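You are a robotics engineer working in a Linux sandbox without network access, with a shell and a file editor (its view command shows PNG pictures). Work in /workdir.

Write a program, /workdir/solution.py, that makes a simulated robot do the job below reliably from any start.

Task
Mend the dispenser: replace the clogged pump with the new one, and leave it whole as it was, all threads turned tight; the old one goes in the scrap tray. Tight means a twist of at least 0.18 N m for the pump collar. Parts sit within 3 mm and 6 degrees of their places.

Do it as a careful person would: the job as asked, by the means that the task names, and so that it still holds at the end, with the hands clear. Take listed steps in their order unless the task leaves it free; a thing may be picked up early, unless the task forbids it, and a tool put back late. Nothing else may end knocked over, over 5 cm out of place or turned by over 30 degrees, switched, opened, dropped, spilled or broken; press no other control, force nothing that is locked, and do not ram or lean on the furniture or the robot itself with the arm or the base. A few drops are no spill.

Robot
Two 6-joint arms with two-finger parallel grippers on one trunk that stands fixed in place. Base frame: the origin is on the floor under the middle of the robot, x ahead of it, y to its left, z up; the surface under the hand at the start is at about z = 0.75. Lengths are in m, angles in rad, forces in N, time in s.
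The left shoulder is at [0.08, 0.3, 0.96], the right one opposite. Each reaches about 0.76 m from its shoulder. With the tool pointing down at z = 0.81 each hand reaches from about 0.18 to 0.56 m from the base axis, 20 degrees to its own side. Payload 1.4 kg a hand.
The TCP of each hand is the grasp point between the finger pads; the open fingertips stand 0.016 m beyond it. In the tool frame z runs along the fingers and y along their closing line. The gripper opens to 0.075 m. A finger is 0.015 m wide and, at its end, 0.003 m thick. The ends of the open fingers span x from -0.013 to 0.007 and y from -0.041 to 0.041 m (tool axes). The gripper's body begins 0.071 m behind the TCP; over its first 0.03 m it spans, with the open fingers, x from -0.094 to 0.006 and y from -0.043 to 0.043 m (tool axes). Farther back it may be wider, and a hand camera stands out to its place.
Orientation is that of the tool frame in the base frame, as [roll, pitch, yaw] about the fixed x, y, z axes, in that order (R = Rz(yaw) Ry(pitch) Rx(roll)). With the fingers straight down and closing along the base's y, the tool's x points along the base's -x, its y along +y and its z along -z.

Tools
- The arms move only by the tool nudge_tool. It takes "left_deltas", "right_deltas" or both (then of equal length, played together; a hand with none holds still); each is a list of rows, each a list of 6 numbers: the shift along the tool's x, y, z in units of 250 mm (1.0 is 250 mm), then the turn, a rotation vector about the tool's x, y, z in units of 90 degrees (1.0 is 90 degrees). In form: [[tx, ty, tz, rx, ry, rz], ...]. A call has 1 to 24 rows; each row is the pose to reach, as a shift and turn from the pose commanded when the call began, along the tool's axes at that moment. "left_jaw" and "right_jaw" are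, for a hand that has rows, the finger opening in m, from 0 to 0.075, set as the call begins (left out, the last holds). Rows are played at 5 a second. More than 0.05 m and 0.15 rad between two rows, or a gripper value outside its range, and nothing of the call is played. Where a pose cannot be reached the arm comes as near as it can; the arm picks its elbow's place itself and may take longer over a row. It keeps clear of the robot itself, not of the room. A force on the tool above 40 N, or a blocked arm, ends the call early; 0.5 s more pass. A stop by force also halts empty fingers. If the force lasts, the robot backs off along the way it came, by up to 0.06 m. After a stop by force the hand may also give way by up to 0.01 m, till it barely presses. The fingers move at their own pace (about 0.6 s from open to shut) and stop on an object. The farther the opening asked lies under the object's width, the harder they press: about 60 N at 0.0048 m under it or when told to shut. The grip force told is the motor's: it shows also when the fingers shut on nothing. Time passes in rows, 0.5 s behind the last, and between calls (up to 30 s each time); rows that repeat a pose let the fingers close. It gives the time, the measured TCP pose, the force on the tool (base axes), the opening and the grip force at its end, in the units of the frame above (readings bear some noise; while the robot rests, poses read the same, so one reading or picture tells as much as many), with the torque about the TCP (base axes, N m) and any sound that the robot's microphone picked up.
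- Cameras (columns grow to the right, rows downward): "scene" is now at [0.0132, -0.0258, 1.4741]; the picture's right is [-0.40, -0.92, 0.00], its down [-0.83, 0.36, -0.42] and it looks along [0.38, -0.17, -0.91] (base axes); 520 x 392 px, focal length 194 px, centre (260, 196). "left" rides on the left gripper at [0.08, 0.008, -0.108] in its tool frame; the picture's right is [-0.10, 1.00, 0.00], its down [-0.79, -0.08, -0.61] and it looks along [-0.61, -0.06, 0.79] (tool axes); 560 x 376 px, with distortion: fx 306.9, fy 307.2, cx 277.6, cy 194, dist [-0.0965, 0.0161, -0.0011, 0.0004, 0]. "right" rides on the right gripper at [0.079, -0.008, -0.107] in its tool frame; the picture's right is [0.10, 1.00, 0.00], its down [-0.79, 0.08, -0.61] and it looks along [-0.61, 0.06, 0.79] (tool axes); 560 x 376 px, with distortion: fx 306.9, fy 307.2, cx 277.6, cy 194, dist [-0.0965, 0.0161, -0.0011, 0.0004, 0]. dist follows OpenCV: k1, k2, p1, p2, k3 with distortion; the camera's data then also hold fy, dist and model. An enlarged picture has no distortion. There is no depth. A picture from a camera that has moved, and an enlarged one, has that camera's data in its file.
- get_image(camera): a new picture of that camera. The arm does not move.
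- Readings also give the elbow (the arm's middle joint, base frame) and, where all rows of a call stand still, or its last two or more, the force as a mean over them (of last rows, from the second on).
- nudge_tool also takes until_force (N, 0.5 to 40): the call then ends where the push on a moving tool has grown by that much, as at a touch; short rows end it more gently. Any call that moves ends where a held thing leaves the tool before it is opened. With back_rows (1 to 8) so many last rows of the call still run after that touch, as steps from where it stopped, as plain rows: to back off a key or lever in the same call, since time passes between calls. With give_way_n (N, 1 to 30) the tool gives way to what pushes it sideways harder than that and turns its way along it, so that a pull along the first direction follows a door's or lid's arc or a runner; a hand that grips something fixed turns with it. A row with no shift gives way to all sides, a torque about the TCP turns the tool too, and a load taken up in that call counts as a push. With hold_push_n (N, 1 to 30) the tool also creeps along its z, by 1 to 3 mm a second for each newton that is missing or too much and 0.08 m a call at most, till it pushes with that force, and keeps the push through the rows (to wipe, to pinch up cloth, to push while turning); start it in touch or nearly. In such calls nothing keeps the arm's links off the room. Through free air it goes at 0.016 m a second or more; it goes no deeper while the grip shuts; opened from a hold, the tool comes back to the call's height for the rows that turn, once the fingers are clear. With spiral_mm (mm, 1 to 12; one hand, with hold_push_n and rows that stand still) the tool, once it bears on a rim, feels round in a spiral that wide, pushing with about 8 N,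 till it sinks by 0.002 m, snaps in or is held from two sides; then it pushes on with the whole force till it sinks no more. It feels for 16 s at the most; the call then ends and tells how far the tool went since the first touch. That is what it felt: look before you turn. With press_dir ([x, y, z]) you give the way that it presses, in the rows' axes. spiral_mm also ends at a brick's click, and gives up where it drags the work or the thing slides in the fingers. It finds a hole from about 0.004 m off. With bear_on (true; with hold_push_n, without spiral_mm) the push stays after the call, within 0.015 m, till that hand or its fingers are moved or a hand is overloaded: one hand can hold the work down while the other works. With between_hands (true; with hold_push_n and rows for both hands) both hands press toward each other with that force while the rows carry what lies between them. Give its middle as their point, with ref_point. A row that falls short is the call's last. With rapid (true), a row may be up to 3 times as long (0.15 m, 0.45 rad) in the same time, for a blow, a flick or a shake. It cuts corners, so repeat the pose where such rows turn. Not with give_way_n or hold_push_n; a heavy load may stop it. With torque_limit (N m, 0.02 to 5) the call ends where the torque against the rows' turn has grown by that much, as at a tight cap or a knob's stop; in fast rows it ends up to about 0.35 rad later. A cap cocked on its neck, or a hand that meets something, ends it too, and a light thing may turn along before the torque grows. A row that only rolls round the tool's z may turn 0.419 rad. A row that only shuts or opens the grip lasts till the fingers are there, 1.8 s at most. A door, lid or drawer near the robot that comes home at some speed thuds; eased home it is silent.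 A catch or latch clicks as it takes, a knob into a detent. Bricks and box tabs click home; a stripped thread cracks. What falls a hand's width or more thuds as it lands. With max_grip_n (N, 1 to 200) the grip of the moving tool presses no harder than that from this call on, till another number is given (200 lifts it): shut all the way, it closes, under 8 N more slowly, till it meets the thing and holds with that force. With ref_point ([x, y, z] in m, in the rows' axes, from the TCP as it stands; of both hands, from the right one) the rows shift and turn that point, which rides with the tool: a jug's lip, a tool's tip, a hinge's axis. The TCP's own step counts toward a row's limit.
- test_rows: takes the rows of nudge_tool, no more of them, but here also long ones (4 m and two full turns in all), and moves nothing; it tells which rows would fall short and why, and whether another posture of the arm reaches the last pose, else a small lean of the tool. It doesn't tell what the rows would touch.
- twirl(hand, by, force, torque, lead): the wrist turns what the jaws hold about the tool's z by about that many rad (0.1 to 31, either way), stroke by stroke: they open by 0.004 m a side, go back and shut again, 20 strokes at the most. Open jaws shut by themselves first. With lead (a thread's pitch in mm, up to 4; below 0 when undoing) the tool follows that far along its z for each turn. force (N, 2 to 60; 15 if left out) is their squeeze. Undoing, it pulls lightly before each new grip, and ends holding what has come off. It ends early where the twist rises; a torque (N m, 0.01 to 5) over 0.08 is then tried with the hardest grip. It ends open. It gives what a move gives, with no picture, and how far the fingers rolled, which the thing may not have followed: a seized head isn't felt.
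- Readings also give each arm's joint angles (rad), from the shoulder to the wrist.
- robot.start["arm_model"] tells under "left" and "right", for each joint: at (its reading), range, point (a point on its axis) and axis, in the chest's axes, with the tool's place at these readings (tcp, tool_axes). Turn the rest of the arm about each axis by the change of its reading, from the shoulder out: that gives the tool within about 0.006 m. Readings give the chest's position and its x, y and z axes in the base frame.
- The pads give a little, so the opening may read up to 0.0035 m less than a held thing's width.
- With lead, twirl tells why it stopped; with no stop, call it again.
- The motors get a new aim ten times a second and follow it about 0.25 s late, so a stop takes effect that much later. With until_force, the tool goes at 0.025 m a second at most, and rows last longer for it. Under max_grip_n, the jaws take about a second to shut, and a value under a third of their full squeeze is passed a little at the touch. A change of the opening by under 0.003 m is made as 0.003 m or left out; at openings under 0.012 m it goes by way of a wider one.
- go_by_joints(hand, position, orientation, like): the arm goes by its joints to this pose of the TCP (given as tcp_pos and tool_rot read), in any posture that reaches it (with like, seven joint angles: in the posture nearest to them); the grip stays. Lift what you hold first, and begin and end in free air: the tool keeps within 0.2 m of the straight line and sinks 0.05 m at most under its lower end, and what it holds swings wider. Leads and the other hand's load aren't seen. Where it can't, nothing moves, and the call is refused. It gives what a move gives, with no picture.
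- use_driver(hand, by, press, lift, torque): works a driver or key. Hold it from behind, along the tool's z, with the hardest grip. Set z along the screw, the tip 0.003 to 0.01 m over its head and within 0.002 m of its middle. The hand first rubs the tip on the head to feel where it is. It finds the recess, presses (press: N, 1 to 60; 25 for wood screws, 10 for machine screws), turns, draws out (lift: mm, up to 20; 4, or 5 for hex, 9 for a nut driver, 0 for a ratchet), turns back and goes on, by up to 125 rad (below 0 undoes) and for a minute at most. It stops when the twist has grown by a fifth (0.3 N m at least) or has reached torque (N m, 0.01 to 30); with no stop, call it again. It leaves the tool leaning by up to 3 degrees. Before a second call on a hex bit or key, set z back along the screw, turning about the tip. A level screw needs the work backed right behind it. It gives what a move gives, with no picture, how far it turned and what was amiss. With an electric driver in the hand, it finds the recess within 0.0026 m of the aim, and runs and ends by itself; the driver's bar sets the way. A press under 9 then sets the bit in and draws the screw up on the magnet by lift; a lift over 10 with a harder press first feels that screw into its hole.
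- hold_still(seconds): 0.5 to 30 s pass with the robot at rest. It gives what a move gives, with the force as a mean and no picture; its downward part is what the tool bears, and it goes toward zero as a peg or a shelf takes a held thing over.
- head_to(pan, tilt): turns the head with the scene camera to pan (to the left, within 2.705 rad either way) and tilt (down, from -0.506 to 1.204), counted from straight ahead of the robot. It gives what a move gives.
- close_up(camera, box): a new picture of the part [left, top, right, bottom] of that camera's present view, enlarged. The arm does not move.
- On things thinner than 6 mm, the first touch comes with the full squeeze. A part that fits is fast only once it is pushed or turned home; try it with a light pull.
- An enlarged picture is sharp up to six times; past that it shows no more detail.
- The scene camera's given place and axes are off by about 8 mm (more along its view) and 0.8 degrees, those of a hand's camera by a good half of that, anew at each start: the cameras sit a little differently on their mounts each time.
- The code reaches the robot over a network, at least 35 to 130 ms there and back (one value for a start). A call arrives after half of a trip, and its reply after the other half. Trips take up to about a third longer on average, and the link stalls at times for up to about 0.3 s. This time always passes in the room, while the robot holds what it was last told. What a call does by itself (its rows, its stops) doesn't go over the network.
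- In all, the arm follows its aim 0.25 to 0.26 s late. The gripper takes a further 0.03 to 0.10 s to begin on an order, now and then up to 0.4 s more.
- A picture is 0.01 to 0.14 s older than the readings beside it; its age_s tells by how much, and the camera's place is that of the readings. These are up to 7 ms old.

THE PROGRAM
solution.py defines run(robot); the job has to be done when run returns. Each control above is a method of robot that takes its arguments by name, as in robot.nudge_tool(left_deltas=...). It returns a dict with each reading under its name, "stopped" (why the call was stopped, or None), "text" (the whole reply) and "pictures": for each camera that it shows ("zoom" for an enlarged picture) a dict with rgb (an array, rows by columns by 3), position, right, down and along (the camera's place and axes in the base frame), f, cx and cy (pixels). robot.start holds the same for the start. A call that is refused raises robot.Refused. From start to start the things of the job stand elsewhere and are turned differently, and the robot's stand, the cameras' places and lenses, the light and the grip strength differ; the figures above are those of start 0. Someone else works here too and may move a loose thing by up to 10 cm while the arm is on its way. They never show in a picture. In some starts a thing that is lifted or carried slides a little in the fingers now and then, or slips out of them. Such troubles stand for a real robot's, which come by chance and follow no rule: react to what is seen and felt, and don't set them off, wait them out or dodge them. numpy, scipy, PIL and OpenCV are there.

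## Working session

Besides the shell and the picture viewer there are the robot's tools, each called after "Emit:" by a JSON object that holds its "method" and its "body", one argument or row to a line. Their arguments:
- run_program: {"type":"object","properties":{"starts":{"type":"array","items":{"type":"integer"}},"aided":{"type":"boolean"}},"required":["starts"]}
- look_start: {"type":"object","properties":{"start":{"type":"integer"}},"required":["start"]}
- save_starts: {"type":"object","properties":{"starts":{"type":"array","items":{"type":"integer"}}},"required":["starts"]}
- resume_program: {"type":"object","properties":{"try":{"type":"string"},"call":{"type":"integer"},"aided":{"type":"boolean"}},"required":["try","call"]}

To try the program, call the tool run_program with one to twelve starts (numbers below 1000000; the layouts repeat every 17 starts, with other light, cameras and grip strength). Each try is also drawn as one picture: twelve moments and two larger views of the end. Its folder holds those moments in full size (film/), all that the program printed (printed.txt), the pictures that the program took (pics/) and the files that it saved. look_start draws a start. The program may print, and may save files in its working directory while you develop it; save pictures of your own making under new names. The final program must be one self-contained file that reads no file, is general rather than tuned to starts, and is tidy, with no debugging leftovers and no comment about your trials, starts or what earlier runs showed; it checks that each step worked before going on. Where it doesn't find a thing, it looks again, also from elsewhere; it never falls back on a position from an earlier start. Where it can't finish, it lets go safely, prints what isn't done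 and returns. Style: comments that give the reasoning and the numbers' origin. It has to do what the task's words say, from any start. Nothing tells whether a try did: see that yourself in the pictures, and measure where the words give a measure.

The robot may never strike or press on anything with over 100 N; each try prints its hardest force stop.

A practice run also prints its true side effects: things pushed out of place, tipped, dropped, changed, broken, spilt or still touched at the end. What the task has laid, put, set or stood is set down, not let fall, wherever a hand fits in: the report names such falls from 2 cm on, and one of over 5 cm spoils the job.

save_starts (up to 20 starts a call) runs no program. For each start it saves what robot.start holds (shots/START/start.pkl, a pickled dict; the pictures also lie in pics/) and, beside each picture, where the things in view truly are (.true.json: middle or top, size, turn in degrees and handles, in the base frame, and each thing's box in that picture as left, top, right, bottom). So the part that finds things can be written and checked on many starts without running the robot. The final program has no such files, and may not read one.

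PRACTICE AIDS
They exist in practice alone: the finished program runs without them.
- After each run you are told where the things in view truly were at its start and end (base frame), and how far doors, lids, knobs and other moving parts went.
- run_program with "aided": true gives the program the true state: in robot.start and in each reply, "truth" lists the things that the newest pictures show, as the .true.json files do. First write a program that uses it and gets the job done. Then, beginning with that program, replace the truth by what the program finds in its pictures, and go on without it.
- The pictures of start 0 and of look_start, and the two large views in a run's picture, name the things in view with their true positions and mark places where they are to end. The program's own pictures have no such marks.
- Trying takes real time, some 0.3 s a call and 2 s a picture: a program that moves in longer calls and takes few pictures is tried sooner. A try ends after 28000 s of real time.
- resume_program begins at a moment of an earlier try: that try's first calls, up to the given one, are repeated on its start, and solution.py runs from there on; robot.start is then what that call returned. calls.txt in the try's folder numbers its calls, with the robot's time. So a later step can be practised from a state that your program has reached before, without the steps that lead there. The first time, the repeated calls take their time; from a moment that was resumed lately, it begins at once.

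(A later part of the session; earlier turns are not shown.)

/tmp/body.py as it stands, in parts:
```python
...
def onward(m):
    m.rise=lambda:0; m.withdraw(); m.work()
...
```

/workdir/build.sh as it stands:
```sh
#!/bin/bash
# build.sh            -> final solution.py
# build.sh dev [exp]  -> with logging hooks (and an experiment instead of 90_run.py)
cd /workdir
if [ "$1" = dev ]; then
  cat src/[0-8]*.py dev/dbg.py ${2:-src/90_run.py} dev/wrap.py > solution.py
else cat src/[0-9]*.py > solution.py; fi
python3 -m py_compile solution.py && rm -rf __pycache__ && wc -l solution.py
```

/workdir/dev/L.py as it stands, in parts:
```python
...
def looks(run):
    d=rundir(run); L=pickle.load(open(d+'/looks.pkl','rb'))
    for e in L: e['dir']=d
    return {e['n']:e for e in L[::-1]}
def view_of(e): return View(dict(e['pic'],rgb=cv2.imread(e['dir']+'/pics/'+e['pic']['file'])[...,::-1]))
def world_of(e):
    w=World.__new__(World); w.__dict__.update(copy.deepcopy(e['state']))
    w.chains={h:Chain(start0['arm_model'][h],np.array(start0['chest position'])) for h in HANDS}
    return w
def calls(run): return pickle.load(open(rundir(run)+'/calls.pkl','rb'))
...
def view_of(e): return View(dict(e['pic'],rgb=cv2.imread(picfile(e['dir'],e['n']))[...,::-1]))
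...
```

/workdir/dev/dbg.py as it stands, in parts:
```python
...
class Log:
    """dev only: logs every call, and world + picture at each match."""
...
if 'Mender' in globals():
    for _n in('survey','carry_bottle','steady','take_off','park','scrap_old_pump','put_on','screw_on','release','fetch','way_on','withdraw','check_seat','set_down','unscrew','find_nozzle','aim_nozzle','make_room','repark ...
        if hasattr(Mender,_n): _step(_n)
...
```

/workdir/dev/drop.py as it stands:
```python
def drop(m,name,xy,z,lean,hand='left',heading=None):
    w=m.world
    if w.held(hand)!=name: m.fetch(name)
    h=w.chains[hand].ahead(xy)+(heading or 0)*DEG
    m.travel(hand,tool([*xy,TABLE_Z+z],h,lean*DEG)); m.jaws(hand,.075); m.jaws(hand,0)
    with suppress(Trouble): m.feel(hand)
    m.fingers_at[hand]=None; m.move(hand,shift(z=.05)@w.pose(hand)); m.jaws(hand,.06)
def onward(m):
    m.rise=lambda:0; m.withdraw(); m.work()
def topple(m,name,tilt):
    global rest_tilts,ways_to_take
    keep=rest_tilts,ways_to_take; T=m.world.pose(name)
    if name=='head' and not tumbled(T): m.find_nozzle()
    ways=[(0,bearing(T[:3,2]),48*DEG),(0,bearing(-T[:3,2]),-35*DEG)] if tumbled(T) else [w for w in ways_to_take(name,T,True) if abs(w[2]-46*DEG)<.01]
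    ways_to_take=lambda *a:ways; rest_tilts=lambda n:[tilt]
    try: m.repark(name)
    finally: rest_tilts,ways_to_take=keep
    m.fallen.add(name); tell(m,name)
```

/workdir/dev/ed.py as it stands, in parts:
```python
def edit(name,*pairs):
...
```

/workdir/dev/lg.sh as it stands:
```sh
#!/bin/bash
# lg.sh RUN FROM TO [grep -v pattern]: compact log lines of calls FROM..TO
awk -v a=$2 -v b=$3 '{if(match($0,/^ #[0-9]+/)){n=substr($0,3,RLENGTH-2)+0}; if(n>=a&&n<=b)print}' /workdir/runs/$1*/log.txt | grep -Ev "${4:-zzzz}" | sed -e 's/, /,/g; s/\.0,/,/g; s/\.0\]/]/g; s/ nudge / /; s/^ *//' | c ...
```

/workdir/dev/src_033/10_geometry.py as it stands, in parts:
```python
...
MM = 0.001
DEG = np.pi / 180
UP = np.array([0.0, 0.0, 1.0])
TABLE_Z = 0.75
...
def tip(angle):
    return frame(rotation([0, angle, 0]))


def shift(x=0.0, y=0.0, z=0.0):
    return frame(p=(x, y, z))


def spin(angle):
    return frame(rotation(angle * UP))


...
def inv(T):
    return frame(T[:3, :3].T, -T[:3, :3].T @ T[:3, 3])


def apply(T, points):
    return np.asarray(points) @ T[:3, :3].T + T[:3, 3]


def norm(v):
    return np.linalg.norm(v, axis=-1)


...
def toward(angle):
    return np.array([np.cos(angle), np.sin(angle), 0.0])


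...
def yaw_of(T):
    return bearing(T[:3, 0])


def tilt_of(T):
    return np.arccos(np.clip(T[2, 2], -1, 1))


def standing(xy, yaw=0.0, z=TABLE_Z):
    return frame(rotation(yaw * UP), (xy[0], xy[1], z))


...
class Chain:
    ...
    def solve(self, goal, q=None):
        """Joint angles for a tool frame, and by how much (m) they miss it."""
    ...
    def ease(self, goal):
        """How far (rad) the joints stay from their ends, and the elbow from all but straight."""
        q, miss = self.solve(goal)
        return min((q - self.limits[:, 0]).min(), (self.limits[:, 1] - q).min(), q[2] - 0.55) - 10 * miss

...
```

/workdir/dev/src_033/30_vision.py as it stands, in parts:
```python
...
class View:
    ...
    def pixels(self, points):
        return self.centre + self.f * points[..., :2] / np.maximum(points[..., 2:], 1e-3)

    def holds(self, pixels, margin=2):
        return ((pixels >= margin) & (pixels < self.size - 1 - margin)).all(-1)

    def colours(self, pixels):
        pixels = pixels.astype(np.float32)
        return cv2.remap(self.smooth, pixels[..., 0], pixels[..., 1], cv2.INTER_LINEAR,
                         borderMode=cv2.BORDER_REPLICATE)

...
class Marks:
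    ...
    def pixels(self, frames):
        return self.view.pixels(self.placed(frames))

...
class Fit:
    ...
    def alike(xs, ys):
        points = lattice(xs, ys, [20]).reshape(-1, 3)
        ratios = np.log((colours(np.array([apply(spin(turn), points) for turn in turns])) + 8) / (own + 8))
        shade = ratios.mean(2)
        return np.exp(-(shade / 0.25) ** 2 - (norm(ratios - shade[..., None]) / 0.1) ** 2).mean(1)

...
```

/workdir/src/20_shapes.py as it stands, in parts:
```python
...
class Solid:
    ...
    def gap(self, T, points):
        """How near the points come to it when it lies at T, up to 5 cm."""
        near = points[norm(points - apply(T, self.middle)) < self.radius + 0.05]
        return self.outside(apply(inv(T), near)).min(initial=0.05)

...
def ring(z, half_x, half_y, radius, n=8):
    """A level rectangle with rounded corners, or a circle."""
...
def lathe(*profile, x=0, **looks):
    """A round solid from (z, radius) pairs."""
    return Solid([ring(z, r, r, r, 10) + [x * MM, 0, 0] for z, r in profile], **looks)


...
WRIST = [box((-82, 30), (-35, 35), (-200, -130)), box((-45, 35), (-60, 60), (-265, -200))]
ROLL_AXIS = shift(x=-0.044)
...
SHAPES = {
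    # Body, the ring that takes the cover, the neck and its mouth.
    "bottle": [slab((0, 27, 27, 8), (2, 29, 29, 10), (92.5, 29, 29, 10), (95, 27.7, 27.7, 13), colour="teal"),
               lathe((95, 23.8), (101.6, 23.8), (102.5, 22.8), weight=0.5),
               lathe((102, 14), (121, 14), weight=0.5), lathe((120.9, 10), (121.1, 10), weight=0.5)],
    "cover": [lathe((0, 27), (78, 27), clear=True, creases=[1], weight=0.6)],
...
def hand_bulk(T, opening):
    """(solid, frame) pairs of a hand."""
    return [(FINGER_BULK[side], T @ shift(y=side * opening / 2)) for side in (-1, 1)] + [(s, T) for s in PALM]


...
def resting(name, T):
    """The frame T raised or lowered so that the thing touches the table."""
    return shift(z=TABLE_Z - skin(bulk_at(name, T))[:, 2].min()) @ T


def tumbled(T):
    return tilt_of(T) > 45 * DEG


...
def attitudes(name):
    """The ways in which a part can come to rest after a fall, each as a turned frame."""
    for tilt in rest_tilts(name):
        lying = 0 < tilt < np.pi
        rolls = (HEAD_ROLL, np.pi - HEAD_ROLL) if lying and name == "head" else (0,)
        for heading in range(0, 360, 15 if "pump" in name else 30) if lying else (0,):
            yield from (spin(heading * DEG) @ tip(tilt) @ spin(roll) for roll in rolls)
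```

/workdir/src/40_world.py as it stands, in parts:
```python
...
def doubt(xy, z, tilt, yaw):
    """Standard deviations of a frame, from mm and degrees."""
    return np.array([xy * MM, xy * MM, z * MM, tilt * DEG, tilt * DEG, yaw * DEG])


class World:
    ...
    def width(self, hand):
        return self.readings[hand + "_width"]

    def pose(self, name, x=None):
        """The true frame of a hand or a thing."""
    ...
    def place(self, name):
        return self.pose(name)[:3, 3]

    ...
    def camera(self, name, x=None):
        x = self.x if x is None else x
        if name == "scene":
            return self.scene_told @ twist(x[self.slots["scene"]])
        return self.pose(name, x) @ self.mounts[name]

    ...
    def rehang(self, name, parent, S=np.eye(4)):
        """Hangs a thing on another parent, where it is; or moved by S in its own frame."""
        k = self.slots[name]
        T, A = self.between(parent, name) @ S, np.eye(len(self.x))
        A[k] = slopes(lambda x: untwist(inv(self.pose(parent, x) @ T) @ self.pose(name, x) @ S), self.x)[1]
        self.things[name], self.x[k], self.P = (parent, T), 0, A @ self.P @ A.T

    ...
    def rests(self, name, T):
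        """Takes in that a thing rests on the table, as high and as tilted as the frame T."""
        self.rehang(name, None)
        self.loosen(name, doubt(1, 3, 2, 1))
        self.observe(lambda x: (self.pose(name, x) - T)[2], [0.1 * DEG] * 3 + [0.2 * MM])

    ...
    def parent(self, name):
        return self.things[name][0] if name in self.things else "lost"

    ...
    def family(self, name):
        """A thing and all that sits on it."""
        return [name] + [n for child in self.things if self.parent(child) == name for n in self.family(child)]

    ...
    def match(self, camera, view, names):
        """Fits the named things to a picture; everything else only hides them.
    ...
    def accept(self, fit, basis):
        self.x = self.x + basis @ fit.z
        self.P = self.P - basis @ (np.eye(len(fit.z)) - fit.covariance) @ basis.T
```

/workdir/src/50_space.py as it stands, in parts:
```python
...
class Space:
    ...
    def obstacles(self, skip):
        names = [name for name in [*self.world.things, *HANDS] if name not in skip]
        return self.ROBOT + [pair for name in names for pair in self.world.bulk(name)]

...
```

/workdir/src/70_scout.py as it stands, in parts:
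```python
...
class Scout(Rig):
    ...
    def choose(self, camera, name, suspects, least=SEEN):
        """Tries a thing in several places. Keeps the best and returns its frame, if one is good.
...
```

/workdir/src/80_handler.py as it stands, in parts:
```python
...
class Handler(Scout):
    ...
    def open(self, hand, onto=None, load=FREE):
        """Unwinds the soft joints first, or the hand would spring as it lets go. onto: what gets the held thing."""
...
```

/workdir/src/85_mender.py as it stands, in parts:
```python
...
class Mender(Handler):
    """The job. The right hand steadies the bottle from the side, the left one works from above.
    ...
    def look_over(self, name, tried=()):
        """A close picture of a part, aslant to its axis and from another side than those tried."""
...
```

View /workdir/runs/039_start83/film.png

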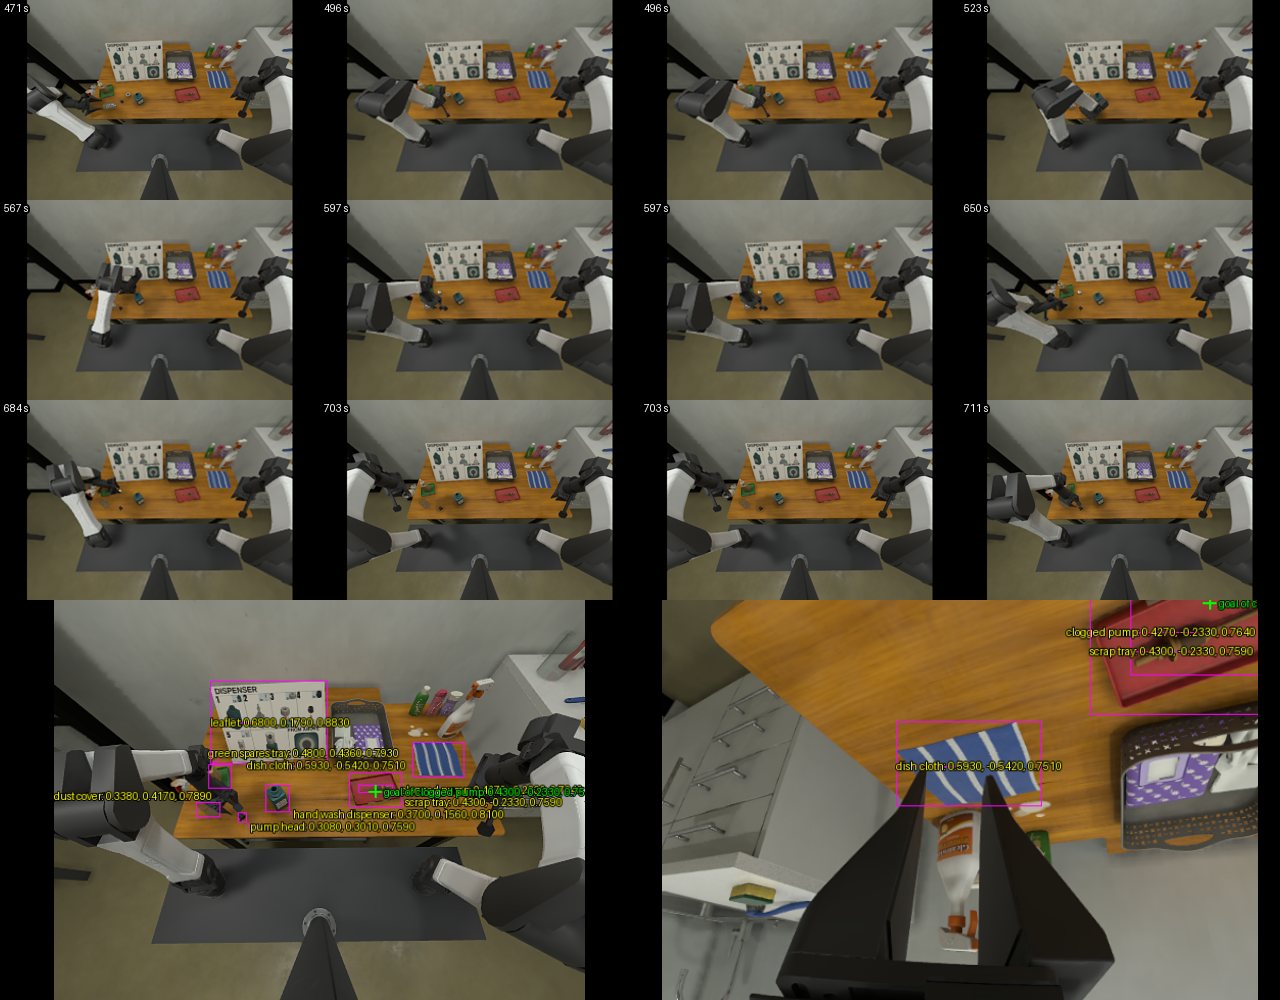

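```bash
cd /workdir; cat dev/t.sh; dev/t.sh 039 31 60 190 | head -60; cat dev/show2.py | head -30
```

```text
#!/bin/bash
# t.sh RUN FROM TO [width]
/workdir/dev/lg.sh $1 $2 $3 | sed -e 's/ Mz [-0-9.]*//' | cut -c1-${4:-135} | awk '!/look/ || !s[$1]++'
#31 t666 r 1x[1.7,-2.5,0.2,-0.1,0.1,-0.1]  p [260.7,-420.1,1001.3] F [0.4,-0.4,0.5] w 23.9 g 0 
>> repark collar @31 t666
#32 t669 l 16x[-54.6,-124.7,174.1,44.8,1.8,97.8] {'left_jaw': 0.048} p [432,377.9,868.3] F [-1.1,-0.6,0.4] w 48.4 g 0 
#33 look left x2.2 z2 1 collar 0.98/24
#34 t672 l 6x[-8.7,1.1,56.3,-0.3,11.9,-0.1] {'left_jaw': 0.048} p [440.8,346.2,822.3] F [-0.6,0.4,1.3] w 48.4 g 0 
#35 look left x2.9 z2 0 collar 0.80/28
#36 t675 l 11x[16.6,-1.2,23.6,1,-35.5,0.4]  p [437.6,357.1,793.6] F [-1.1,-0.2,-0.2] w 48.4 g 0 
#37 look left x2.9 z2 1 collar 0.83/28
#38 t676 l 1x[0.2,-1.1,-1.6,-0.4,-0.6,-0]  p [439.1,358.1,795.7] F [0.1,0.1,0.3] w 48.4 g 0 
#39 t677 l 1x[1,-1.5,0.8,-0.1,0.2,-0.5]  p [436,356.8,793.2] F [-0.1,0.1,-0.5] w 48.4 g 0 
#40 t678 l 1x[-0.5,1.8,-1.4,-0.2,0.1,0.2]  p [437.2,358,794.1] F [-2.2,-2,0.2] w 48.4 g 0 
#41 t678 l 2x[-0.5,0.5,7.9,-0,0.1,0.2]  p [441.2,355.5,792.2] F [0.5,0.9,1] w 48.4 g 0 
#42 t680 l 3x[0.3,-2.8,14.2,0.5,-0.1,-0.2]  p [442.7,348.2,784.5] F [0.6,1,-0.3] w 48.4 g 0 
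#43 t681 l 3x[-0.5,-2.6,13.5,0.9,-0.3,-0.5]  p [448.1,341.1,782.7] F [-0.6,-0.1,2.2] w 48.4 g 0 the left forearm leant on something,up to 5 N
#44 look left x2.6 z2 0 collar 0.21/-2
#45 t682 l 1x[2.6,5.1,8.2,0.2,-0.2,-1.7]  p [454.2,337.7,782] F [-2,-0.3,3.1] w 48.4 g 0 the left forearm leant on something,up to 8 N
#46 t683 l 1x[6,-4.1,3.1,0.6,-0.1,-1]  p [454.7,338.1,781.8] F [-3.9,-1.9,3.1] w 48.4 g 0 the left forearm leant on something,up to 11 N
#47 t684 l 1x[5.8,-4.6,3.3,0.5,0,-0.8]  p [456.2,340.7,781.1] F [1.4,1.6,3.6] w 48.4 g 0 the left forearm leant on something,up to 13 N
#48 t685 l 1x[4,-6.6,4.6,1.1,-0,-1.1]  p [457,340.2,780.2] F [0.4,-0.2,4.3] w 48.4 g 0 the left forearm leant on something,up to 16 N
#49 t686 l 1x[0,0,0,0,0,0] {'max_grip_n': 45,'left_jaw': 0.0} p [457.3,340.5,779.9] F [-1,-0.5,4.5] w 35.9 g 42 the left forearm leant on something,up to 16 N
#50 t689 l 10x[-39.5,29.9,-41.5,-5.8,0.8,6.2]  p [455.9,339.3,796.4] F [-1.8,-0.8,-1.4] w 35.9 g 42 the left forearm leant on something,up to 14 N
#51 look left x2.6 z2 0 collar 0.60/1
#52 look left x1.3 z2 0 collar 0.00/0
#53 look left x2.6 z2 0 collar 0.00/0
#54 look left x1.3 z2 0 collar 0.00/0
!! the collar is not where it was
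>> withdraw  @54 t689
!! TROUBLE the collar is not where it was [('repark',2028),('pick',2023),('lift',1560),('inspect',1536),('must_see',1278)]
#55 t692 l 6x[-10.6,-0.8,-11.3,0.4,0.1,-0.4]  p [455.4,340.7,810.2] F [0.3,0.9,-1.7] w 35.9 g 42 
#56 look left x2.6 z2 1 collar 0.77/12
#58 t695 l 8x[-39.8,-0.4,-37.2,0.3,0,-0.4]  p [454.5,340.6,865.3] F [0.4,0.4,-1] w 35.9 g 42 
#59 t699 l 19x[-20,-129.5,-174.3,-63.2,15.2,-86.6]  p [300.5,419.2,998.3] F [0,0.1,0.1] w 35.9 g 42 
#60 t700 r 1x[-0.1,-0,-0,-0,0,-0]  p [260.2,-420,1000.9] F [1,0.4,-1] w 23.9 g 0 
>> survey  @60 t700
from L import *
# show2.py COLS RUN:n ... : best of all logged hypotheses at those looks
ims=[]
for a in sys.argv[2:]:
    run,n=a.split(':'); d=rundir(run); E=[dict(e,dir=d) for e in pickle.load(open(d+'/looks.pkl','rb')) if e['n']==int(n)]
    if not E: ims.append(cv2.imread(picfile(d,int(n)))[...,::-1].copy()); continue
    v=view_of(E[0]); fits=[world_of(e).match(e['camera'],v,e['names'])[0] for e in E]; fit=max(fits,key=lambda f:f.score)
    print(a,[(round(f.score),round(float(f.found),2)) for f in fits if f.score>-1e9])
    ims.append(drawfit(v,fit,'%s z2 %.0f '%(n,fit.z@fit.z)+shares(fit)))
sc=float(__import__('os').environ.get('SC',.8)); tile([cv2.resize(i,None,fx=sc,fy=sc,interpolation=cv2.INTER_AREA) for i in ims],int(sys.argv[1]))
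```

```bash
cd /workdir; grep -l "leant" runs/*/log.txt | wc -l; for f in $(grep -l "leant" runs/0[23]*/log.txt); do echo $f $(grep -c leant $f) $(grep -m1 leant $f | cut -c1-200); done | tail -20; grep -ho "the [a-z]* [a-z]* [a-z]* on [a-z ]*" runs/03*/log.txt | sort | uniq -c
```

```text
5
runs/021_start0/log.txt 6 #550 t705 nudge l 2x[1.7, 0.5, 3.6, -0.2, 0.1, 0.0] p [370.9, 84.7, 922.8] F [2.3, -0.4, 4.7] Mz 0.0 w 21.0 g 23 the right forearm leant on something, up to 5 N
runs/021_start3/log.txt 15 #673 t870 nudge l 6x[-0.9, -0.2, 28.9, 0.2, -0.7, -0.8] p [361.7, 144.2, 918.1] F [1.0, -0.8, 3.6] Mz 0.03 w 66.3 g 0 the right forearm leant on something, up to 4 N
runs/021_start4/log.txt 6 #66 t84 nudge l 6x[0.9, 0.7, 28.5, 0.0, -0.3, -0.0] p [350.0, 137.5, 926.6] F [-0.1, -1.0, 5.6] Mz 0.01 w 66.0 g 0 the right forearm leant on something, up to 6 N
runs/021_start8/log.txt 2 #559 t734 nudge l 2x[23.3, 17.4, 17.5, -5.2, 4.8, 2.2] p [361.6, 60.2, 911.5] F [1.2, 2.0, 6.8] Mz -0.11 w 20.8 g 25 left hand out of reach, approached as far as the arm can: row 2 (row 2: the arm w
runs/039_start83/log.txt 7 #43 t681 nudge l 3x[-0.5, -2.6, 13.5, 0.9, -0.3, -0.5] p [448.1, 341.1, 782.7] F [-0.6, -0.1, 2.2] Mz 0.0 w 48.4 g 0 the left forearm leant on something, up to 5 N
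      7 the left forearm leant on something
```

```bash
cd /workdir; cat dev/L.py; cat dev/ed.py; cat dev/dbg.py | cut -c1-220
```

```text
import sys,pickle,json,glob,time,copy
for f in sorted(glob.glob('/workdir/src/[1-8]*.py')): exec(compile(open(f).read(),f,'exec'))
exec(compile(open('/workdir/dev/dbg.py').read(),'dbg.py','exec'))
def load(run): return pickle.load(open(f'/workdir/runs/{run}/log.pkl','rb'))
def rundir(run): return sorted(glob.glob(f'/workdir/runs/{run}*'))[0]
start0=pickle.load(open('/workdir/shots/0/start.pkl','rb'))
def looks(run):
    d=rundir(run); L=pickle.load(open(d+'/looks.pkl','rb'))
    for e in L: e['dir']=d
    return {e['n']:e for e in L[::-1]}
def view_of(e): return View(dict(e['pic'],rgb=cv2.imread(e['dir']+'/pics/'+e['pic']['file'])[...,::-1]))
def world_of(e):
    w=World.__new__(World); w.__dict__.update(copy.deepcopy(e['state']))
    w.chains={h:Chain(start0['arm_model'][h],np.array(start0['chest position'])) for h in HANDS}
    return w
def calls(run): return pickle.load(open(rundir(run)+'/calls.pkl','rb'))
_files={}
def picfile(d,n):
    if d not in _files:
        C=pickle.load(open(d+'/calls.pkl','rb')); ns=[i+1 for i,c in enumerate(C) if c[0] in('get_image','close_up')]
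        F=sorted((f for f in glob.glob(d+'/pics/*.png') if '/000_' not in f),key=lambda f:int(f.split('/')[-1].split('_')[0]))
        if len(F)!=len(ns): print('pics',len(F),'calls',len(ns))
        _files[d]=dict(zip(ns,F))
    return _files[d][n]
def view_of(e): return View(dict(e['pic'],rgb=cv2.imread(picfile(e['dir'],e['n']))[...,::-1]))
class NoRobot:
    class Refused(Exception): pass
def state(run,n=None,step=None):
    d=rundir(run)
    if step: n=int(__import__('re').search(r'>> %s\s*@(\d+)'%step,open(d+'/log.txt').read())[1])
    Log.say=lambda *a:0
    return restore(NoRobot,pickle.loads(pickle.load(open(d+'/states.pkl','rb'))[n]))
def mapim(s,extra=[]):
    sp=s.space; im=np.zeros(sp.to_edge.shape+(3,),np.uint8); im[sp.to_edge>0]=(150,110,40); im[sp.to_clutter<0]=(255,0,0)
    im=cv2.resize(im,None,fx=2,fy=2,interpolation=cv2.INTER_NEAREST)
    for solid,T in sp.ROBOT+[p for n in s.world.things for p in s.world.bulk(n)]+extra:
        q=(apply(T,solid.points)[:,1::-1]-[-.7,0])/.0025; cv2.polylines(im,[cv2.convexHull(q.astype(np.int32))],True,(255,255,255),1)
    return np.ascontiguousarray(im[280::-1,500:60:-1])
def edit(name,*pairs):
    import glob
    p=glob.glob(f'/workdir/src/{name}*')[0]; s=open(p).read()
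    for a,b in zip(pairs[::2],pairs[1::2]):
        if isinstance(a,tuple):
            i=s.index(a[0]); j=s.index(a[1],i+1) if a[1] else len(s); s=s[:i]+b+s[j:]
        else:
            assert s.count(a)==1,(name,s.count(a),a); s=s.replace(a,b)
    open(p,'w').write(s)
import pickle,copy,sys,traceback
np.set_printoptions(precision=2,suppress=True,linewidth=170)
TN={'bottle':'hand wash dispenser','cover':'dust cover','head':'pump head','collar':'pump collar','old pump':'clogged pump','new pump':'new pump','spares':'green spares tray','scrap':'scrap tray'}
def truth_pose(t): return standing(t['centre'],t['yaw']*DEG,t['foot_top_z'][0])
def drawfit(view,fit,text='',sc=1):
    im=cv2.resize(view.rgb,None,fx=sc,fy=sc,interpolation=cv2.INTER_CUBIC)
    if hasattr(fit,'marks'):
        for u,g in zip(fit.where,fit.good): cv2.circle(im,tuple(int(round(v)) for v in (u+.5)*sc-.5),1,(0,255,0) if g else (255,0,255),-1)
    cv2.putText(im,text,(3,im.shape[0]-6),0,0.42,(255,255,0),1,cv2.LINE_AA)
    return im
def tile(ims,cols,out='/workdir/m.png'):
    h=max(i.shape[0] for i in ims);w=max(i.shape[1] for i in ims)
    W=np.zeros((h*((len(ims)+cols-1)//cols),w*cols,3),np.uint8)
    for k,i in enumerate(ims): W[h*(k//cols):h*(k//cols)+i.shape[0],w*(k%cols):w*(k%cols)+i.shape[1]]=i
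    cv2.imwrite(out,W[...,::-1])
_Fit_init=Fit.__init__
def _fi(self,view,bodies,scene,z,*a,**k):
    _Fit_init(self,view,bodies,scene,z,*a,**k)
    if hasattr(self,'marks'): self.where=self.marks.pixels(scene(self.z)[0])
Fit.__init__=_fi
def shares(fit): return ' '.join('%s %.2f/%d'%(n,fit.share[n],fit.gain[n]) for n in fit.share)
class Log:
    """dev only: logs every call, and world + picture at each match."""
    lines=[]; looks=[]; calls=[]; truth={}; n=0; pic=None; tag=''
    @classmethod
    def say(c,*a):
        c.lines.append(' '.join(str(x) for x in a)); open('log.txt','w').write('\n'.join(c.lines)+'\n')
    @classmethod
    def save(c): pickle.dump(c.states,open('states.pkl','wb')); pickle.dump(c.looks,open('looks.pkl','wb')); pickle.dump(c.calls,open('calls.pkl','wb'))
def extra(r): return ' | '.join(l for l in r['text'].split('\n') if l.strip() and not any(l.startswith(k) for k in('t:','left_','right_','chest','head pan','left joints','right joints','truth')))[:400]
if 'Rig' in globals():
    _call=Rig.call
    def _c(self,name,**kw):
        r=_call(self,name,**kw); Log.n+=1
        Log.calls.append((name,kw,{a:b for a,b in r.items() if a not in('pictures','arm_model')}))
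        if r.get('truth'):
            for t in r['truth']: Log.truth[t['name']]=dict(t,n=Log.n)
        for k,p in (r.get('pictures') or {}).items():
            Log.pic=dict({a:b for a,b in p.items() if a!='rgb'},file='%03d_%s.png'%(Log.n,k))
        if name not in("get_image","close_up","test_rows"):
            h=kw.get('hand') or ('right' if 'right_deltas' in kw else 'left')
            o={k:(np.round(v,3).tolist() if not isinstance(v,(str,bool)) else v) for k,v in kw.items() if 'deltas' not in k and k!='hand'}
            d=kw.get(h+'_deltas')
            if h+'_tcp_pos' in r:
                Log.say(' #%d t%.0f %s %s'%(Log.n,r['t'],name[:5],h[0]),'' if d is None else '%dx%s'%(len(d),np.round(np.array(d[-1])*[250,250,250,90,90,90],1).tolist()),o or '','p',np.round(self.world.place(h)*1e3,1).to
        return r
    Rig.call=_c
    _match=World.match
    def _m(self,camera,view,names,*a,**k):
        st={k_:copy.deepcopy(v) for k_,v in self.__dict__.items() if k_ not in('chains','readings')}
        st['readings']={a_:b for a_,b in self.readings.items() if a_ not in('pictures','truth','arm_model','text')}
        if Log.pic and sum(e['n']==Log.n for e in Log.looks[-8:])<6: Log.looks.append(dict(n=Log.n,tag=Log.tag,camera=camera,names=list(names),pic=Log.pic,state=st,truth=dict(Log.truth)))
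        fit,basis=_match(self,camera,view,names,*a,**k)
        if Log.pic: Log.say(' #%d look %s x%.1f z2 %.0f'%(Log.n,camera,view.f/307,fit.z@fit.z),shares(fit))
        return fit,basis
    World.match=_m
def tell(rig,*names):
    for n in names:
        t=Log.truth.get(TN[n]); s='    = %s'%n
        if n in rig.world.things:
            T=rig.world.pose(n); s+=' est %s yaw %.0f tilt %.1f'%(np.round(T[:3,3]*1e3,1).tolist(),yaw_of(T)/DEG,tilt_of(T)/DEG)
        if t: s+=' TRUE(#%d) %s z %s yaw %s tilt %s'%(t['n'],t['centre'],t['foot_top_z'],t['yaw'],t['tilt'])
        Log.say(s)

def state_of(m):
    w={k:v for k,v in m.world.__dict__.items() if k not in('chains','readings')}
    w['chains']={h:c.__dict__ for h,c in m.world.chains.items()}
    w['readings']={a:b for a,b in m.world.readings.items() if a not in('pictures','truth','arm_model','text')}
    own={k:v for k,v in m.__dict__.items() if k not in('robot','world','space','lenses','rise','survey')}
    return dict(world=w,own=own,bumps=m.space.bumps,maps=(m.space.to_edge.astype(np.float16),m.space.to_clutter.astype(np.float16)),lenses={c:(v.f,v.centre,v.size) for c,v in m.lenses.items()},n=Log.n)
def restore(robot,S):
    m=Mender.__new__(Mender); m.robot=robot; m.fallen=set(); m.__dict__.update(S['own']); w=m.world=World.__new__(World); w.__dict__.update(S['world']); w.chains={}
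    for h,d in S['world']['chains'].items(): w.chains[h]=Chain.__new__(Chain); w.chains[h].__dict__.update(d)
    m.space=Space(w); m.space.bumps=list(S.get("bumps",[])); m.space.to_edge,m.space.to_clutter=[a.astype(float) for a in S['maps']]; m.lenses={}
    for c,(f,ce,si) in S['lenses'].items(): v=m.lenses[c]=View.__new__(View); v.f,v.centre,v.size=f,ce,si
    Log.base=S['n']+S.get('base',0)
    return m
Log.states={}; Log.base=0; Log.depth=0
def _step(name):
    f=getattr(Mender,name)
    def g(self,*a,**k):
        if name=='steady' and self.steadied or name=='release' and not self.steadied: return f(self,*a,**k)
        label=name+' '+' '.join(x for x in a if isinstance(x,str))
        Log.say('>>',label,'@%d'%Log.n,'t%.0f'%self.world.readings.get('t',0)); Log.states.setdefault(Log.n,pickle.dumps(dict(state_of(self),base=Log.base)))
        if name=='withdraw': Log.say('!! TROUBLE',sys.exc_info()[1],[(t.name,t.lineno) for t in traceback.extract_tb(sys.exc_info()[2])if t.name not in('g','_c')][2:])
        r=f(self,*a,**k)
        if name in('survey',): tell(self,'bottle','spares','scrap')
        if name in('carry_bottle','steady'): tell(self,'bottle')
        if name in('check_seat','take_off','repark'): tell(self,a[0])
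        if name=='locate': tell(self,a[2])
        if name=='find_nozzle': tell(self,'head','bottle')
        return r
    setattr(Mender,name,g)
if 'Mender' in globals():
    for _n in('survey','carry_bottle','steady','take_off','park','scrap_old_pump','put_on','screw_on','release','fetch','way_on','withdraw','check_seat','set_down','unscrew','find_nozzle','aim_nozzle','make_room','repark
        if hasattr(Mender,_n): _step(_n)

if 'Mender' in globals():
    _put=World.put
    def _p(self,name,parent,T,sigma):
        if sigma is World.SEATED and name in self.things and self.parent(name)=='bottle' and Log.n: Log.say('SEATED',name,untwist(inv(T)@self.between('bottle',name))*[1e3,1e3,1e3,57,57,57])
        _put(self,name,parent,T,sigma)
    World.put=_p
if 'Mender' in globals():
    _lower=Rig.lower
    def _l(self,hand,goal,*a,**k):
        r=_lower(self,hand,goal,*a,**k); Log.say('LOWER %.1f'%(r*1e3)); return r
    Rig.lower=_l
```

```bash
cd /workdir/dev; cat > /tmp/e.py <<'E'
from ed import edit
edit('10',('    def ease(self, goal):','    def softness'),'''    def ease(self, q, miss):
        """How far (rad) the joints stay from their ends, and the elbow from all but straight."""
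        return min((q - self.limits[:, 0]).min(), (self.limits[:, 1] - q).min(), q[2] - 0.55) - 10 * miss

''')
edit('20','''def skin(bulk):''','''def wrist_bulk(T, q):
    return [(solid, T @ ROLL_AXIS @ spin(-q[-1])) for solid in WRIST]


def skin(bulk):''')
edit('40','''            wrist = self.pose(name) @ ROLL_AXIS @ spin(-self.q[name][-1])
            return hand_bulk(self.pose(name), self.width(name)) + [(solid, wrist) for solid in WRIST]
''','''            return hand_bulk(self.pose(name), self.width(name)) + wrist_bulk(self.pose(name), self.q[name])
''')
edit('50',('''        for T in frames:
            reach =''','    def room('),'''        for T in frames:
            q, miss = chain.solve(T)
            room = 0.12 * (chain.ease(q, miss) - 0.08)  # the true joints are up to 0.08 rad from the read ones
            if room > -0.03:
                placed = apply(T, points)
                room = min(room, self.gap(placed, obstacles), 10 * (placed[:len(own), 2].min() - TABLE_Z),
                           self.gap(skin(wrist_bulk(T, q)), obstacles[len(self.ROBOT):]))
            yield room

''','''        world = self.world
        load = world.family(hand)''','''        world, chain = self.world, self.world.chains[hand]
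        load = world.family(hand)''')
E
PYTHONPATH=.:$PYTHONPATH python3 /tmp/e.py; grep -n "ease(" ../src/* *.py | head; SC=.75 PYTHONPATH=.:$PYTHONPATH python3 show2.py 3 039:73 039:76 039:28 039:37 039:44 039:56
```

```text
../src/10_geometry.py:164:    def ease(self, q, miss):
../src/50_space.py:123:            room = 0.12 * (chain.ease(q, miss) - 0.08)  # the true joints are up to 0.08 rad from the read ones
../src/85_mender.py:81:        self.release()
../src/85_mender.py:216:    def release(self):
../src/85_mender.py:335:            self.release()
../src/85_mender.py:441:            self.release()
d7.py:7:    g=m.holding(h,T); print(g[:3,3],np.array(angles_of(g))/DEG,m.world.chains[h].ease(g)); raise SystemExit
e30.py:12:        if c.ease(T)<.1: continue
p1.py:9:        out.append((lean,round(m.grip_room(hand,'bottle',g)*1e3),round(ch.ease(g),2),round(4.5e3*J[2]@(J[2]/Rig.STIFFNESS))))
pics 31 calls 30
039:73 [(-13, 0.08)]
039:76 [(-15, 0.17)]
039:28 [(12, 0.46)]
039:37 [(2, 0.39)]
039:44 [(12, 0.64), (16, 0.73)]
039:56 [(-2, 0.22)]
```

```bash
cd /workdir; ls runs/039*/pics | grep png | tr '\n' ' '; python3 - <<'E'
import pickle,glob
C=pickle.load(open(glob.glob('/workdir/runs/039*')[0]+'/calls.pkl','rb'))
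print([(i+1,c[1]['camera'][0]) for i,c in enumerate(C) if c[0] in('get_image','close_up')])
E
```

```text
477_zoom.png 479_zoom.png 481_zoom.png 483_zoom.png 488_zoom.png 492_zoom.png 495_zoom.png 503_zoom.png 506_zoom.png 511_zoom.png 513_zoom.png 515_zoom.png 522_zoom.png 530_zoom.png 531_zoom.png 532_zoom.png 533_zoom.png 535_zoom.png 543_scene.png 544_zoom.png 545_zoom.png 546_zoom.png 547_zoom.png 548_zoom.png 549_zoom.png 551_zoom.png 552_zoom.png 554_zoom.png 555_zoom.png 556_zoom.png 557_zoom.png [(2, 'l'), (4, 'l'), (6, 'l'), (11, 'l'), (15, 'l'), (17, 'l'), (25, 'l'), (28, 'l'), (33, 'l'), (35, 'l'), (37, 'l'), (44, 'l'), (51, 'l'), (52, 'l'), (53, 'l'), (54, 'l'), (56, 'l'), (64, 's'), (65, 's'), (66, 's'), (67, 's'), (68, 's'), (69, 's'), (70, 's'), (72, 'l'), (73, 'l'), (75, 'l'), (76, 'l'), (77, 'l'), (78, 'l')]
```

```bash
cd /workdir/dev; sed -i "s/_files\[d\]=dict(zip(ns,F))/_files[d]=dict(zip(ns,F[-len(ns):]))/" L.py; SC=.75 PYTHONPATH=.:$PYTHONPATH python3 show2.py 3 039:73 039:72 039:28 039:37 039:44 039:56
```

```text
pics 31 calls 30
039:73 [(9, 0.68)]
039:72 [(7, 0.63)]
039:28 [(39, 0.82)]
039:37 [(28, 0.83)]
039:44 [(-3, 0.21), (21, 0.78)]
039:56 [(12, 0.77)]
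```

View /workdir/m.png

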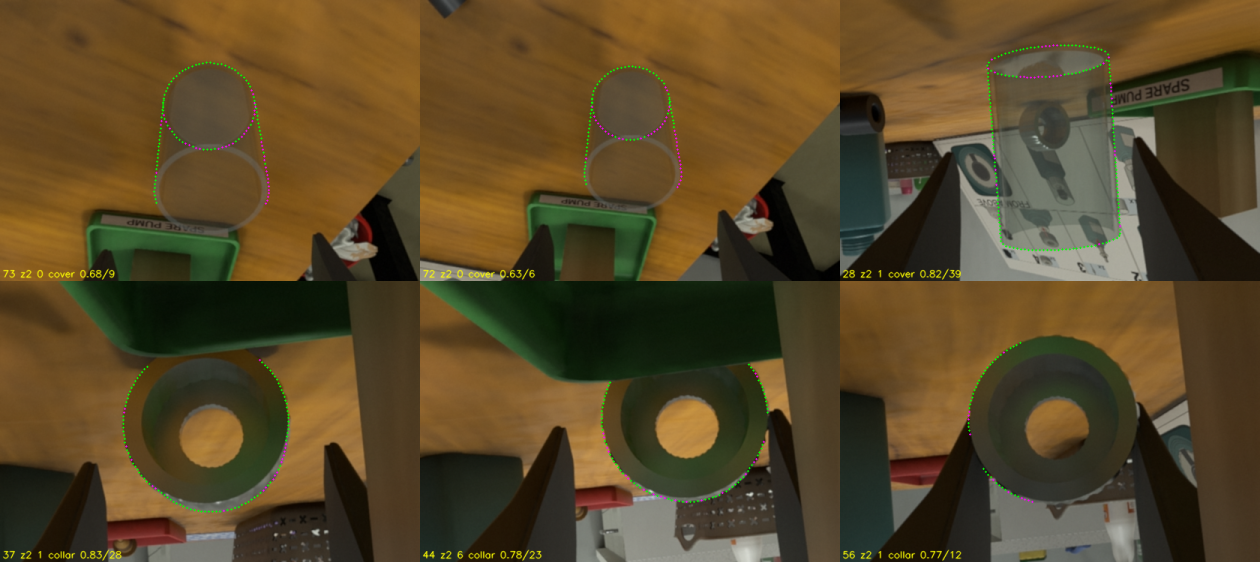

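```bash
cd /workdir/dev; cat > c9.py <<'E'
from L import *
def tint(view,T):
    disc=np.array([r*toward(a) for r in (.008,.014,.02) for a in np.arange(0,360,20)*DEG])
    eye=inv(T)[:3,3]; out=[]
    for z,other in ((0,.078),(.078,0)):
        p=disc+z*UP
        q=p+(eye-p)*((other-z)/(eye[2]-z))
        px=view.pixels(apply(T,p)); ok=(norm(q[:,:2])>.03)&view.holds(px)
        if ok.sum()<5: out.append(np.nan); continue
        rgb=view.colours(px[ok][None])[0]+4
        out.append(np.median(np.log(rgb[:,0]/rgb[:,2])))
    return out
if __name__=='__main__':
  for run in sys.argv[1:]:
    for n,e in sorted(looks(run).items()):
        if e['names']!=['cover']: continue
        w=world_of(e)
        if w.parent('cover') is not None: continue
        v=view_of(e); fit,b=w.match(e['camera'],v,e['names'])
        if fit.found<.42: continue
        w.accept(fit,b); T=inv(w.camera(e['camera']))@w.pose('cover'); a,c=tint(v,T)
        print(run,n,e['camera'],'tilt %.0f'%(tilt_of(w.pose('cover'))/DEG),'eye',np.round(inv(T)[:3,3]*1e3),'foot %.2f top %.2f'%(a,c),'ratio %.1f'%(a/c))
E
PYTHONPATH=.:$PYTHONPATH python3 c9.py 039 038 037 036 035 033_start83 2>&1 | grep -v "^pics" | cut -c1-110
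```

```text
039 2 left tilt 90 eye [-210.   83.   -3.] foot 0.34 top 0.30 ratio 1.1
039 4 left tilt 90 eye [-159.   60.   94.] foot 0.31 top 0.84 ratio 0.4
039 6 left tilt 90 eye [-157.   56.   40.] foot 0.24 top 0.35 ratio 0.7
039 11 left tilt 90 eye [-133.   46.   52.] foot 0.18 top 0.38 ratio 0.5
039 25 left tilt 180 eye [-134.   47.   55.] foot 0.02 top 0.39 ratio 0.0
039 28 left tilt 180 eye [-163.   63.   35.] foot 0.07 top 0.23 ratio 0.3
039 70 scene tilt 180 eye [ 181.  504. -661.] foot 0.96 top 0.51 ratio 1.9
039 72 left tilt 180 eye [ -15.  131. -163.] foot 0.85 top 0.48 ratio 1.8
039 73 left tilt 180 eye [ -15.  131. -163.] foot 0.85 top 0.48 ratio 1.8
038 75 scene tilt 90 eye [-499.  646. -259.] foot 0.44 top 0.39 ratio 1.1
038 77 left tilt 90 eye [-139.   66.  -68.] foot 0.33 top 0.28 ratio 1.2
038 78 left tilt 90 eye [-141.   67.  -69.] foot 0.33 top 0.29 ratio 1.1
038 89 scene tilt 90 eye [-501.  641. -264.] foot 0.44 top 0.40 ratio 1.1
037 2 left tilt 0 eye [ -47. -202.  154.] foot 0.75 top 0.04 ratio 19.7
037 4 left tilt 0 eye [ -40. -165.  116.] foot 0.70 top 0.02 ratio 31.2
037 6 left tilt 0 eye [ -39. -156.  106.] foot 0.68 top 0.03 ratio 25.8
037 12 left tilt 0 eye [ -33. -134.   83.] foot 0.56 top 0.02 ratio 23.1
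036 2 left tilt 0 eye [-90. -88. 254.] foot 0.84 top 0.24 ratio 3.5
036 4 left tilt 0 eye [-62. -56. 221.] foot 0.90 top 0.20 ratio 4.6
036 6 left tilt 0 eye [-77. -77. 187.] foot 0.73 top 0.16 ratio 4.6
036 10 left tilt 0 eye [-73. -72. 156.] foot 0.67 top 0.03 ratio 24.1
036 69 scene tilt 0 eye [  74. -304.  742.] foot 0.89 top 0.32 ratio 2.8
035 2 left tilt 0 eye [-90. -88. 255.] foot 0.85 top 0.25 ratio 3.4
035 4 left tilt 0 eye [-62. -56. 221.] foot 0.92 top 0.21 ratio 4.5
035 6 left tilt 0 eye [-77. -77. 187.] foot 0.74 top 0.15 ratio 5.0
035 11 left tilt 0 eye [-73. -72. 155.] foot 0.67 top 0.02 ratio 29.9
033_start83 111 left tilt 0 eye [-65. -76. 157.] foot 0.68 top 0.03 ratio 26.9
033_start83 114 left tilt 0 eye [-70. -84. 194.] foot 0.74 top 0.17 ratio 4.4
033_start83 625 left tilt 0 eye [-86. -85. 256.] foot 0.86 top 0.26 ratio 3.3
033_start83 627 left tilt 0 eye [-62. -57. 222.] foot 0.93 top 0.20 ratio 4.6
033_start83 629 left tilt 0 eye [-76. -76. 186.] foot 0.74 top 0.15 ratio 5.0
033_start83 633 left tilt 0 eye [-74. -71. 157.] foot 0.68 top 0.03 ratio 25.5
```

```bash
cd /workdir/dev; cat > /tmp/e.py <<'E'
from ed import edit
edit('20','''               lathe((20.9, 8), (21.1, 8), weight=0.6, clear=True)],''','''               *(lathe((z - 0.1, r), (z + 0.1, r), weight=0.6, clear=True) for z, r in ((21, 8), (0, 14.6)))],  # its holes''',
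'''        for heading in range(0, 360, 15 if "pump" in name else 30) if lying else (0,):''',
'''        for heading in range(0, 360, 15 if "pump" in name else 30) if lying or name == "head" else (0,):''')
edit('30','''def likely_places(''','''def cover_reversed(view, T):
    """Whether the cover at T (camera axes) has its closed end at the foot: through that end the wood looks greyer."""
    eye, greyness = inv(T)[:3, 3], []
    for z, other in ((0, 0.078), (0.078, 0)):
        disc = np.vstack([ring(z / MM, r, r, r) for r in (8, 14, 20)])
        beyond = disc + (eye - disc) * (other - z) / (eye[2] - z)  # lines of sight through both ends tell nothing
        rgb = view.colours(view.pixels(apply(T, disc))[None])[0] + 4
        greyness.append(np.ma.median(np.ma.array(rgb[:, 2] / rgb[:, 0], mask=norm(beyond[:, :2]) < 0.03)))
    return bool(greyness[0] > greyness[1])


def likely_places(''')
edit('85','''    def find_nozzle(self):''','''    def find_attitude(self, name):
        """Sees from close by which way up a fallen part rests; from afar its ends look alike."""
        world, view, centred = self.world, self.look_over(name), shift(*-SHAPES[name][0].middle)
        there = standing((world.pose(name) @ inv(centred))[:2, 3], yaw_of(world.pose(name)))
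        T = self.choose("left", name, [(view, None, resting(name, there @ turn @ centred), doubt(3, 1, 1, 6))
                                       for turn in attitudes(name)])
        if T is not None:
            world.rests(name, T)
        if name == "cover" and cover_reversed(view, inv(world.camera("left")) @ world.pose(name)):
            world.rehang(name, None, inv(centred) @ tip(np.pi) @ centred)

    def find_nozzle(self):''','''                if name == "head" and not tumbled(world.pose(name)):''','''                if name in self.fallen and "pump" not in name and not world.parent(name):
                    self.find_attitude(name)
                if name == "head" and not tumbled(world.pose(name)):''')
E
PYTHONPATH=.:$PYTHONPATH python3 /tmp/e.py
cat > c10.py <<'E'
from L import *
Log.say=lambda *a:0
from multiprocessing import Pool
def one(a):
    run,n,e=a
    name=e['names'][0]; w=world_of(e); v=view_of(e); fit,b=w.match('left',v,[name])
    if fit.found<.42: return
    w.accept(fit,b); m=Mender.__new__(Mender); m.world=w; m.astray=set(); m.look_over=lambda n:v
    T0=w.pose(name); eye=w.camera('left')[:3,3]-T0[:3,3]; t=time.time(); m.find_attitude(name); T=w.pose(name)
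    return '%s %d %s tilt %.0f d %.0f el %.0f -> turn %.0f (%.1fs)'%(run,n,name,tilt_of(T0)/DEG,norm(eye)*1e3,np.arcsin(eye[2]/norm(eye))/DEG,np.arccos(np.clip(T[:3,2]@T0[:3,2],-1,1))/DEG,time.time()-t)
jobs=[]
for run in sys.argv[1:]:
    last={}
    for n,e in sorted(looks(run).items()):
        if e['camera']!='left' or e['names'] not in(['cover'],['head'],['collar']): continue
        w=world_of(e); name=e['names'][0]
        if w.parent(name) is not None or norm(w.place('left')-w.place(name))<.05 or n-last.get(name,-9)<4: continue
        last[name]=n; jobs.append((run,n,e))
with Pool(4) as p: R=[r for r in p.map(one,jobs) if r]
bad=[r for r in R if float(r.split('turn ')[1].split()[0])>30]
print(len(R),Counter((r.split()[2],r.split()[4]) for r in R)); print('\n'.join(bad)); print(R[:3])
E
nproc; time PYTHONPATH=.:$PYTHONPATH OMP_NUM_THREADS=1 python3 c10.py 039 038 037 036 033_start75 033_start76 033_start80 033_start83 033_start85 033_start93 033_start97 2>&1 | grep -v "^pics" | cut -c1-300
```

```text
2
90 Counter({('cover', '0'): 34, ('collar', '0'): 25, ('head', '0'): 23, ('collar', '90'): 3, ('cover', '90'): 2, ('head', '90'): 2, ('cover', '180'): 1})

['039 2 cover tilt 90 d 226 el 88 -> turn 0 (2.5s)', '039 33 collar tilt 90 d 226 el 45 -> turn 0 (2.7s)', '039 72 cover tilt 180 d 210 el 51 -> turn 0 (2.3s)']
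real	2m5.254s
user	3m58.141s
sys	0m4.099s
```

```bash
cd /workdir; cat dev/resume.py | cut -c1-200; grep -n "_step(_n)" -B1 dev/dbg.py | cut -c1-420; sed -i "s/'make_room','repark'/'make_room','find_attitude','repark'/; s/if name in('check_seat','take_off','repark')/if name in('check_seat','take_off','repark','find_attitude')/" dev/dbg.py; cat > /tmp/b.py <<'E'
def go(m):
    m.fallen|={'cover','head','collar'}; m.astray|={'cover','head','collar'}
    onward(m)
E
cat dev/drop.py /tmp/b.py > /tmp/body.py; python3 dev/resume.py 039 31 /tmp/body.py
```

```text
# resume.py RUN N [body.py]: dev build that goes on from the state saved at call N of RUN
import sys,pickle,glob,base64,zlib,subprocess
d=sorted(glob.glob(f'/workdir/runs/{sys.argv[1]}*'))[0]; S=pickle.load(open(d+'/states.pkl','rb'))[int(sys.argv[2])]
body=open(sys.argv[3]).read() if len(sys.argv)>3 else 'def go(m):\n    m.rise=lambda:0; s=m.survey\n    def first(): m.survey=s\n    m.survey=first; m.work()\n'
open('/workdir/dev/_resume.py','w').write(f"\nimport base64,zlib\nSTATE=pickle.loads(zlib.decompress(base64.b64decode({base64.b64encode(zlib.compress(S))!r})))\n{body}\ndef run(robot): go(restore(robo
subprocess.run(['/workdir/build.sh','dev','dev/_resume.py']); s=pickle.loads(S); print(d.split('/')[-1],'call',s['n']+s['base'])
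95-    for _n in('survey','carry_bottle','steady','take_off','park','scrap_old_pump','put_on','screw_on','release','fetch','way_on','withdraw','check_seat','set_down','unscrew','find_nozzle','aim_nozzle','make_room','repark','let_go','locate'):
96:        if hasattr(Mender,_n): _step(_n)
2379 solution.py
039_start83 call 458
```

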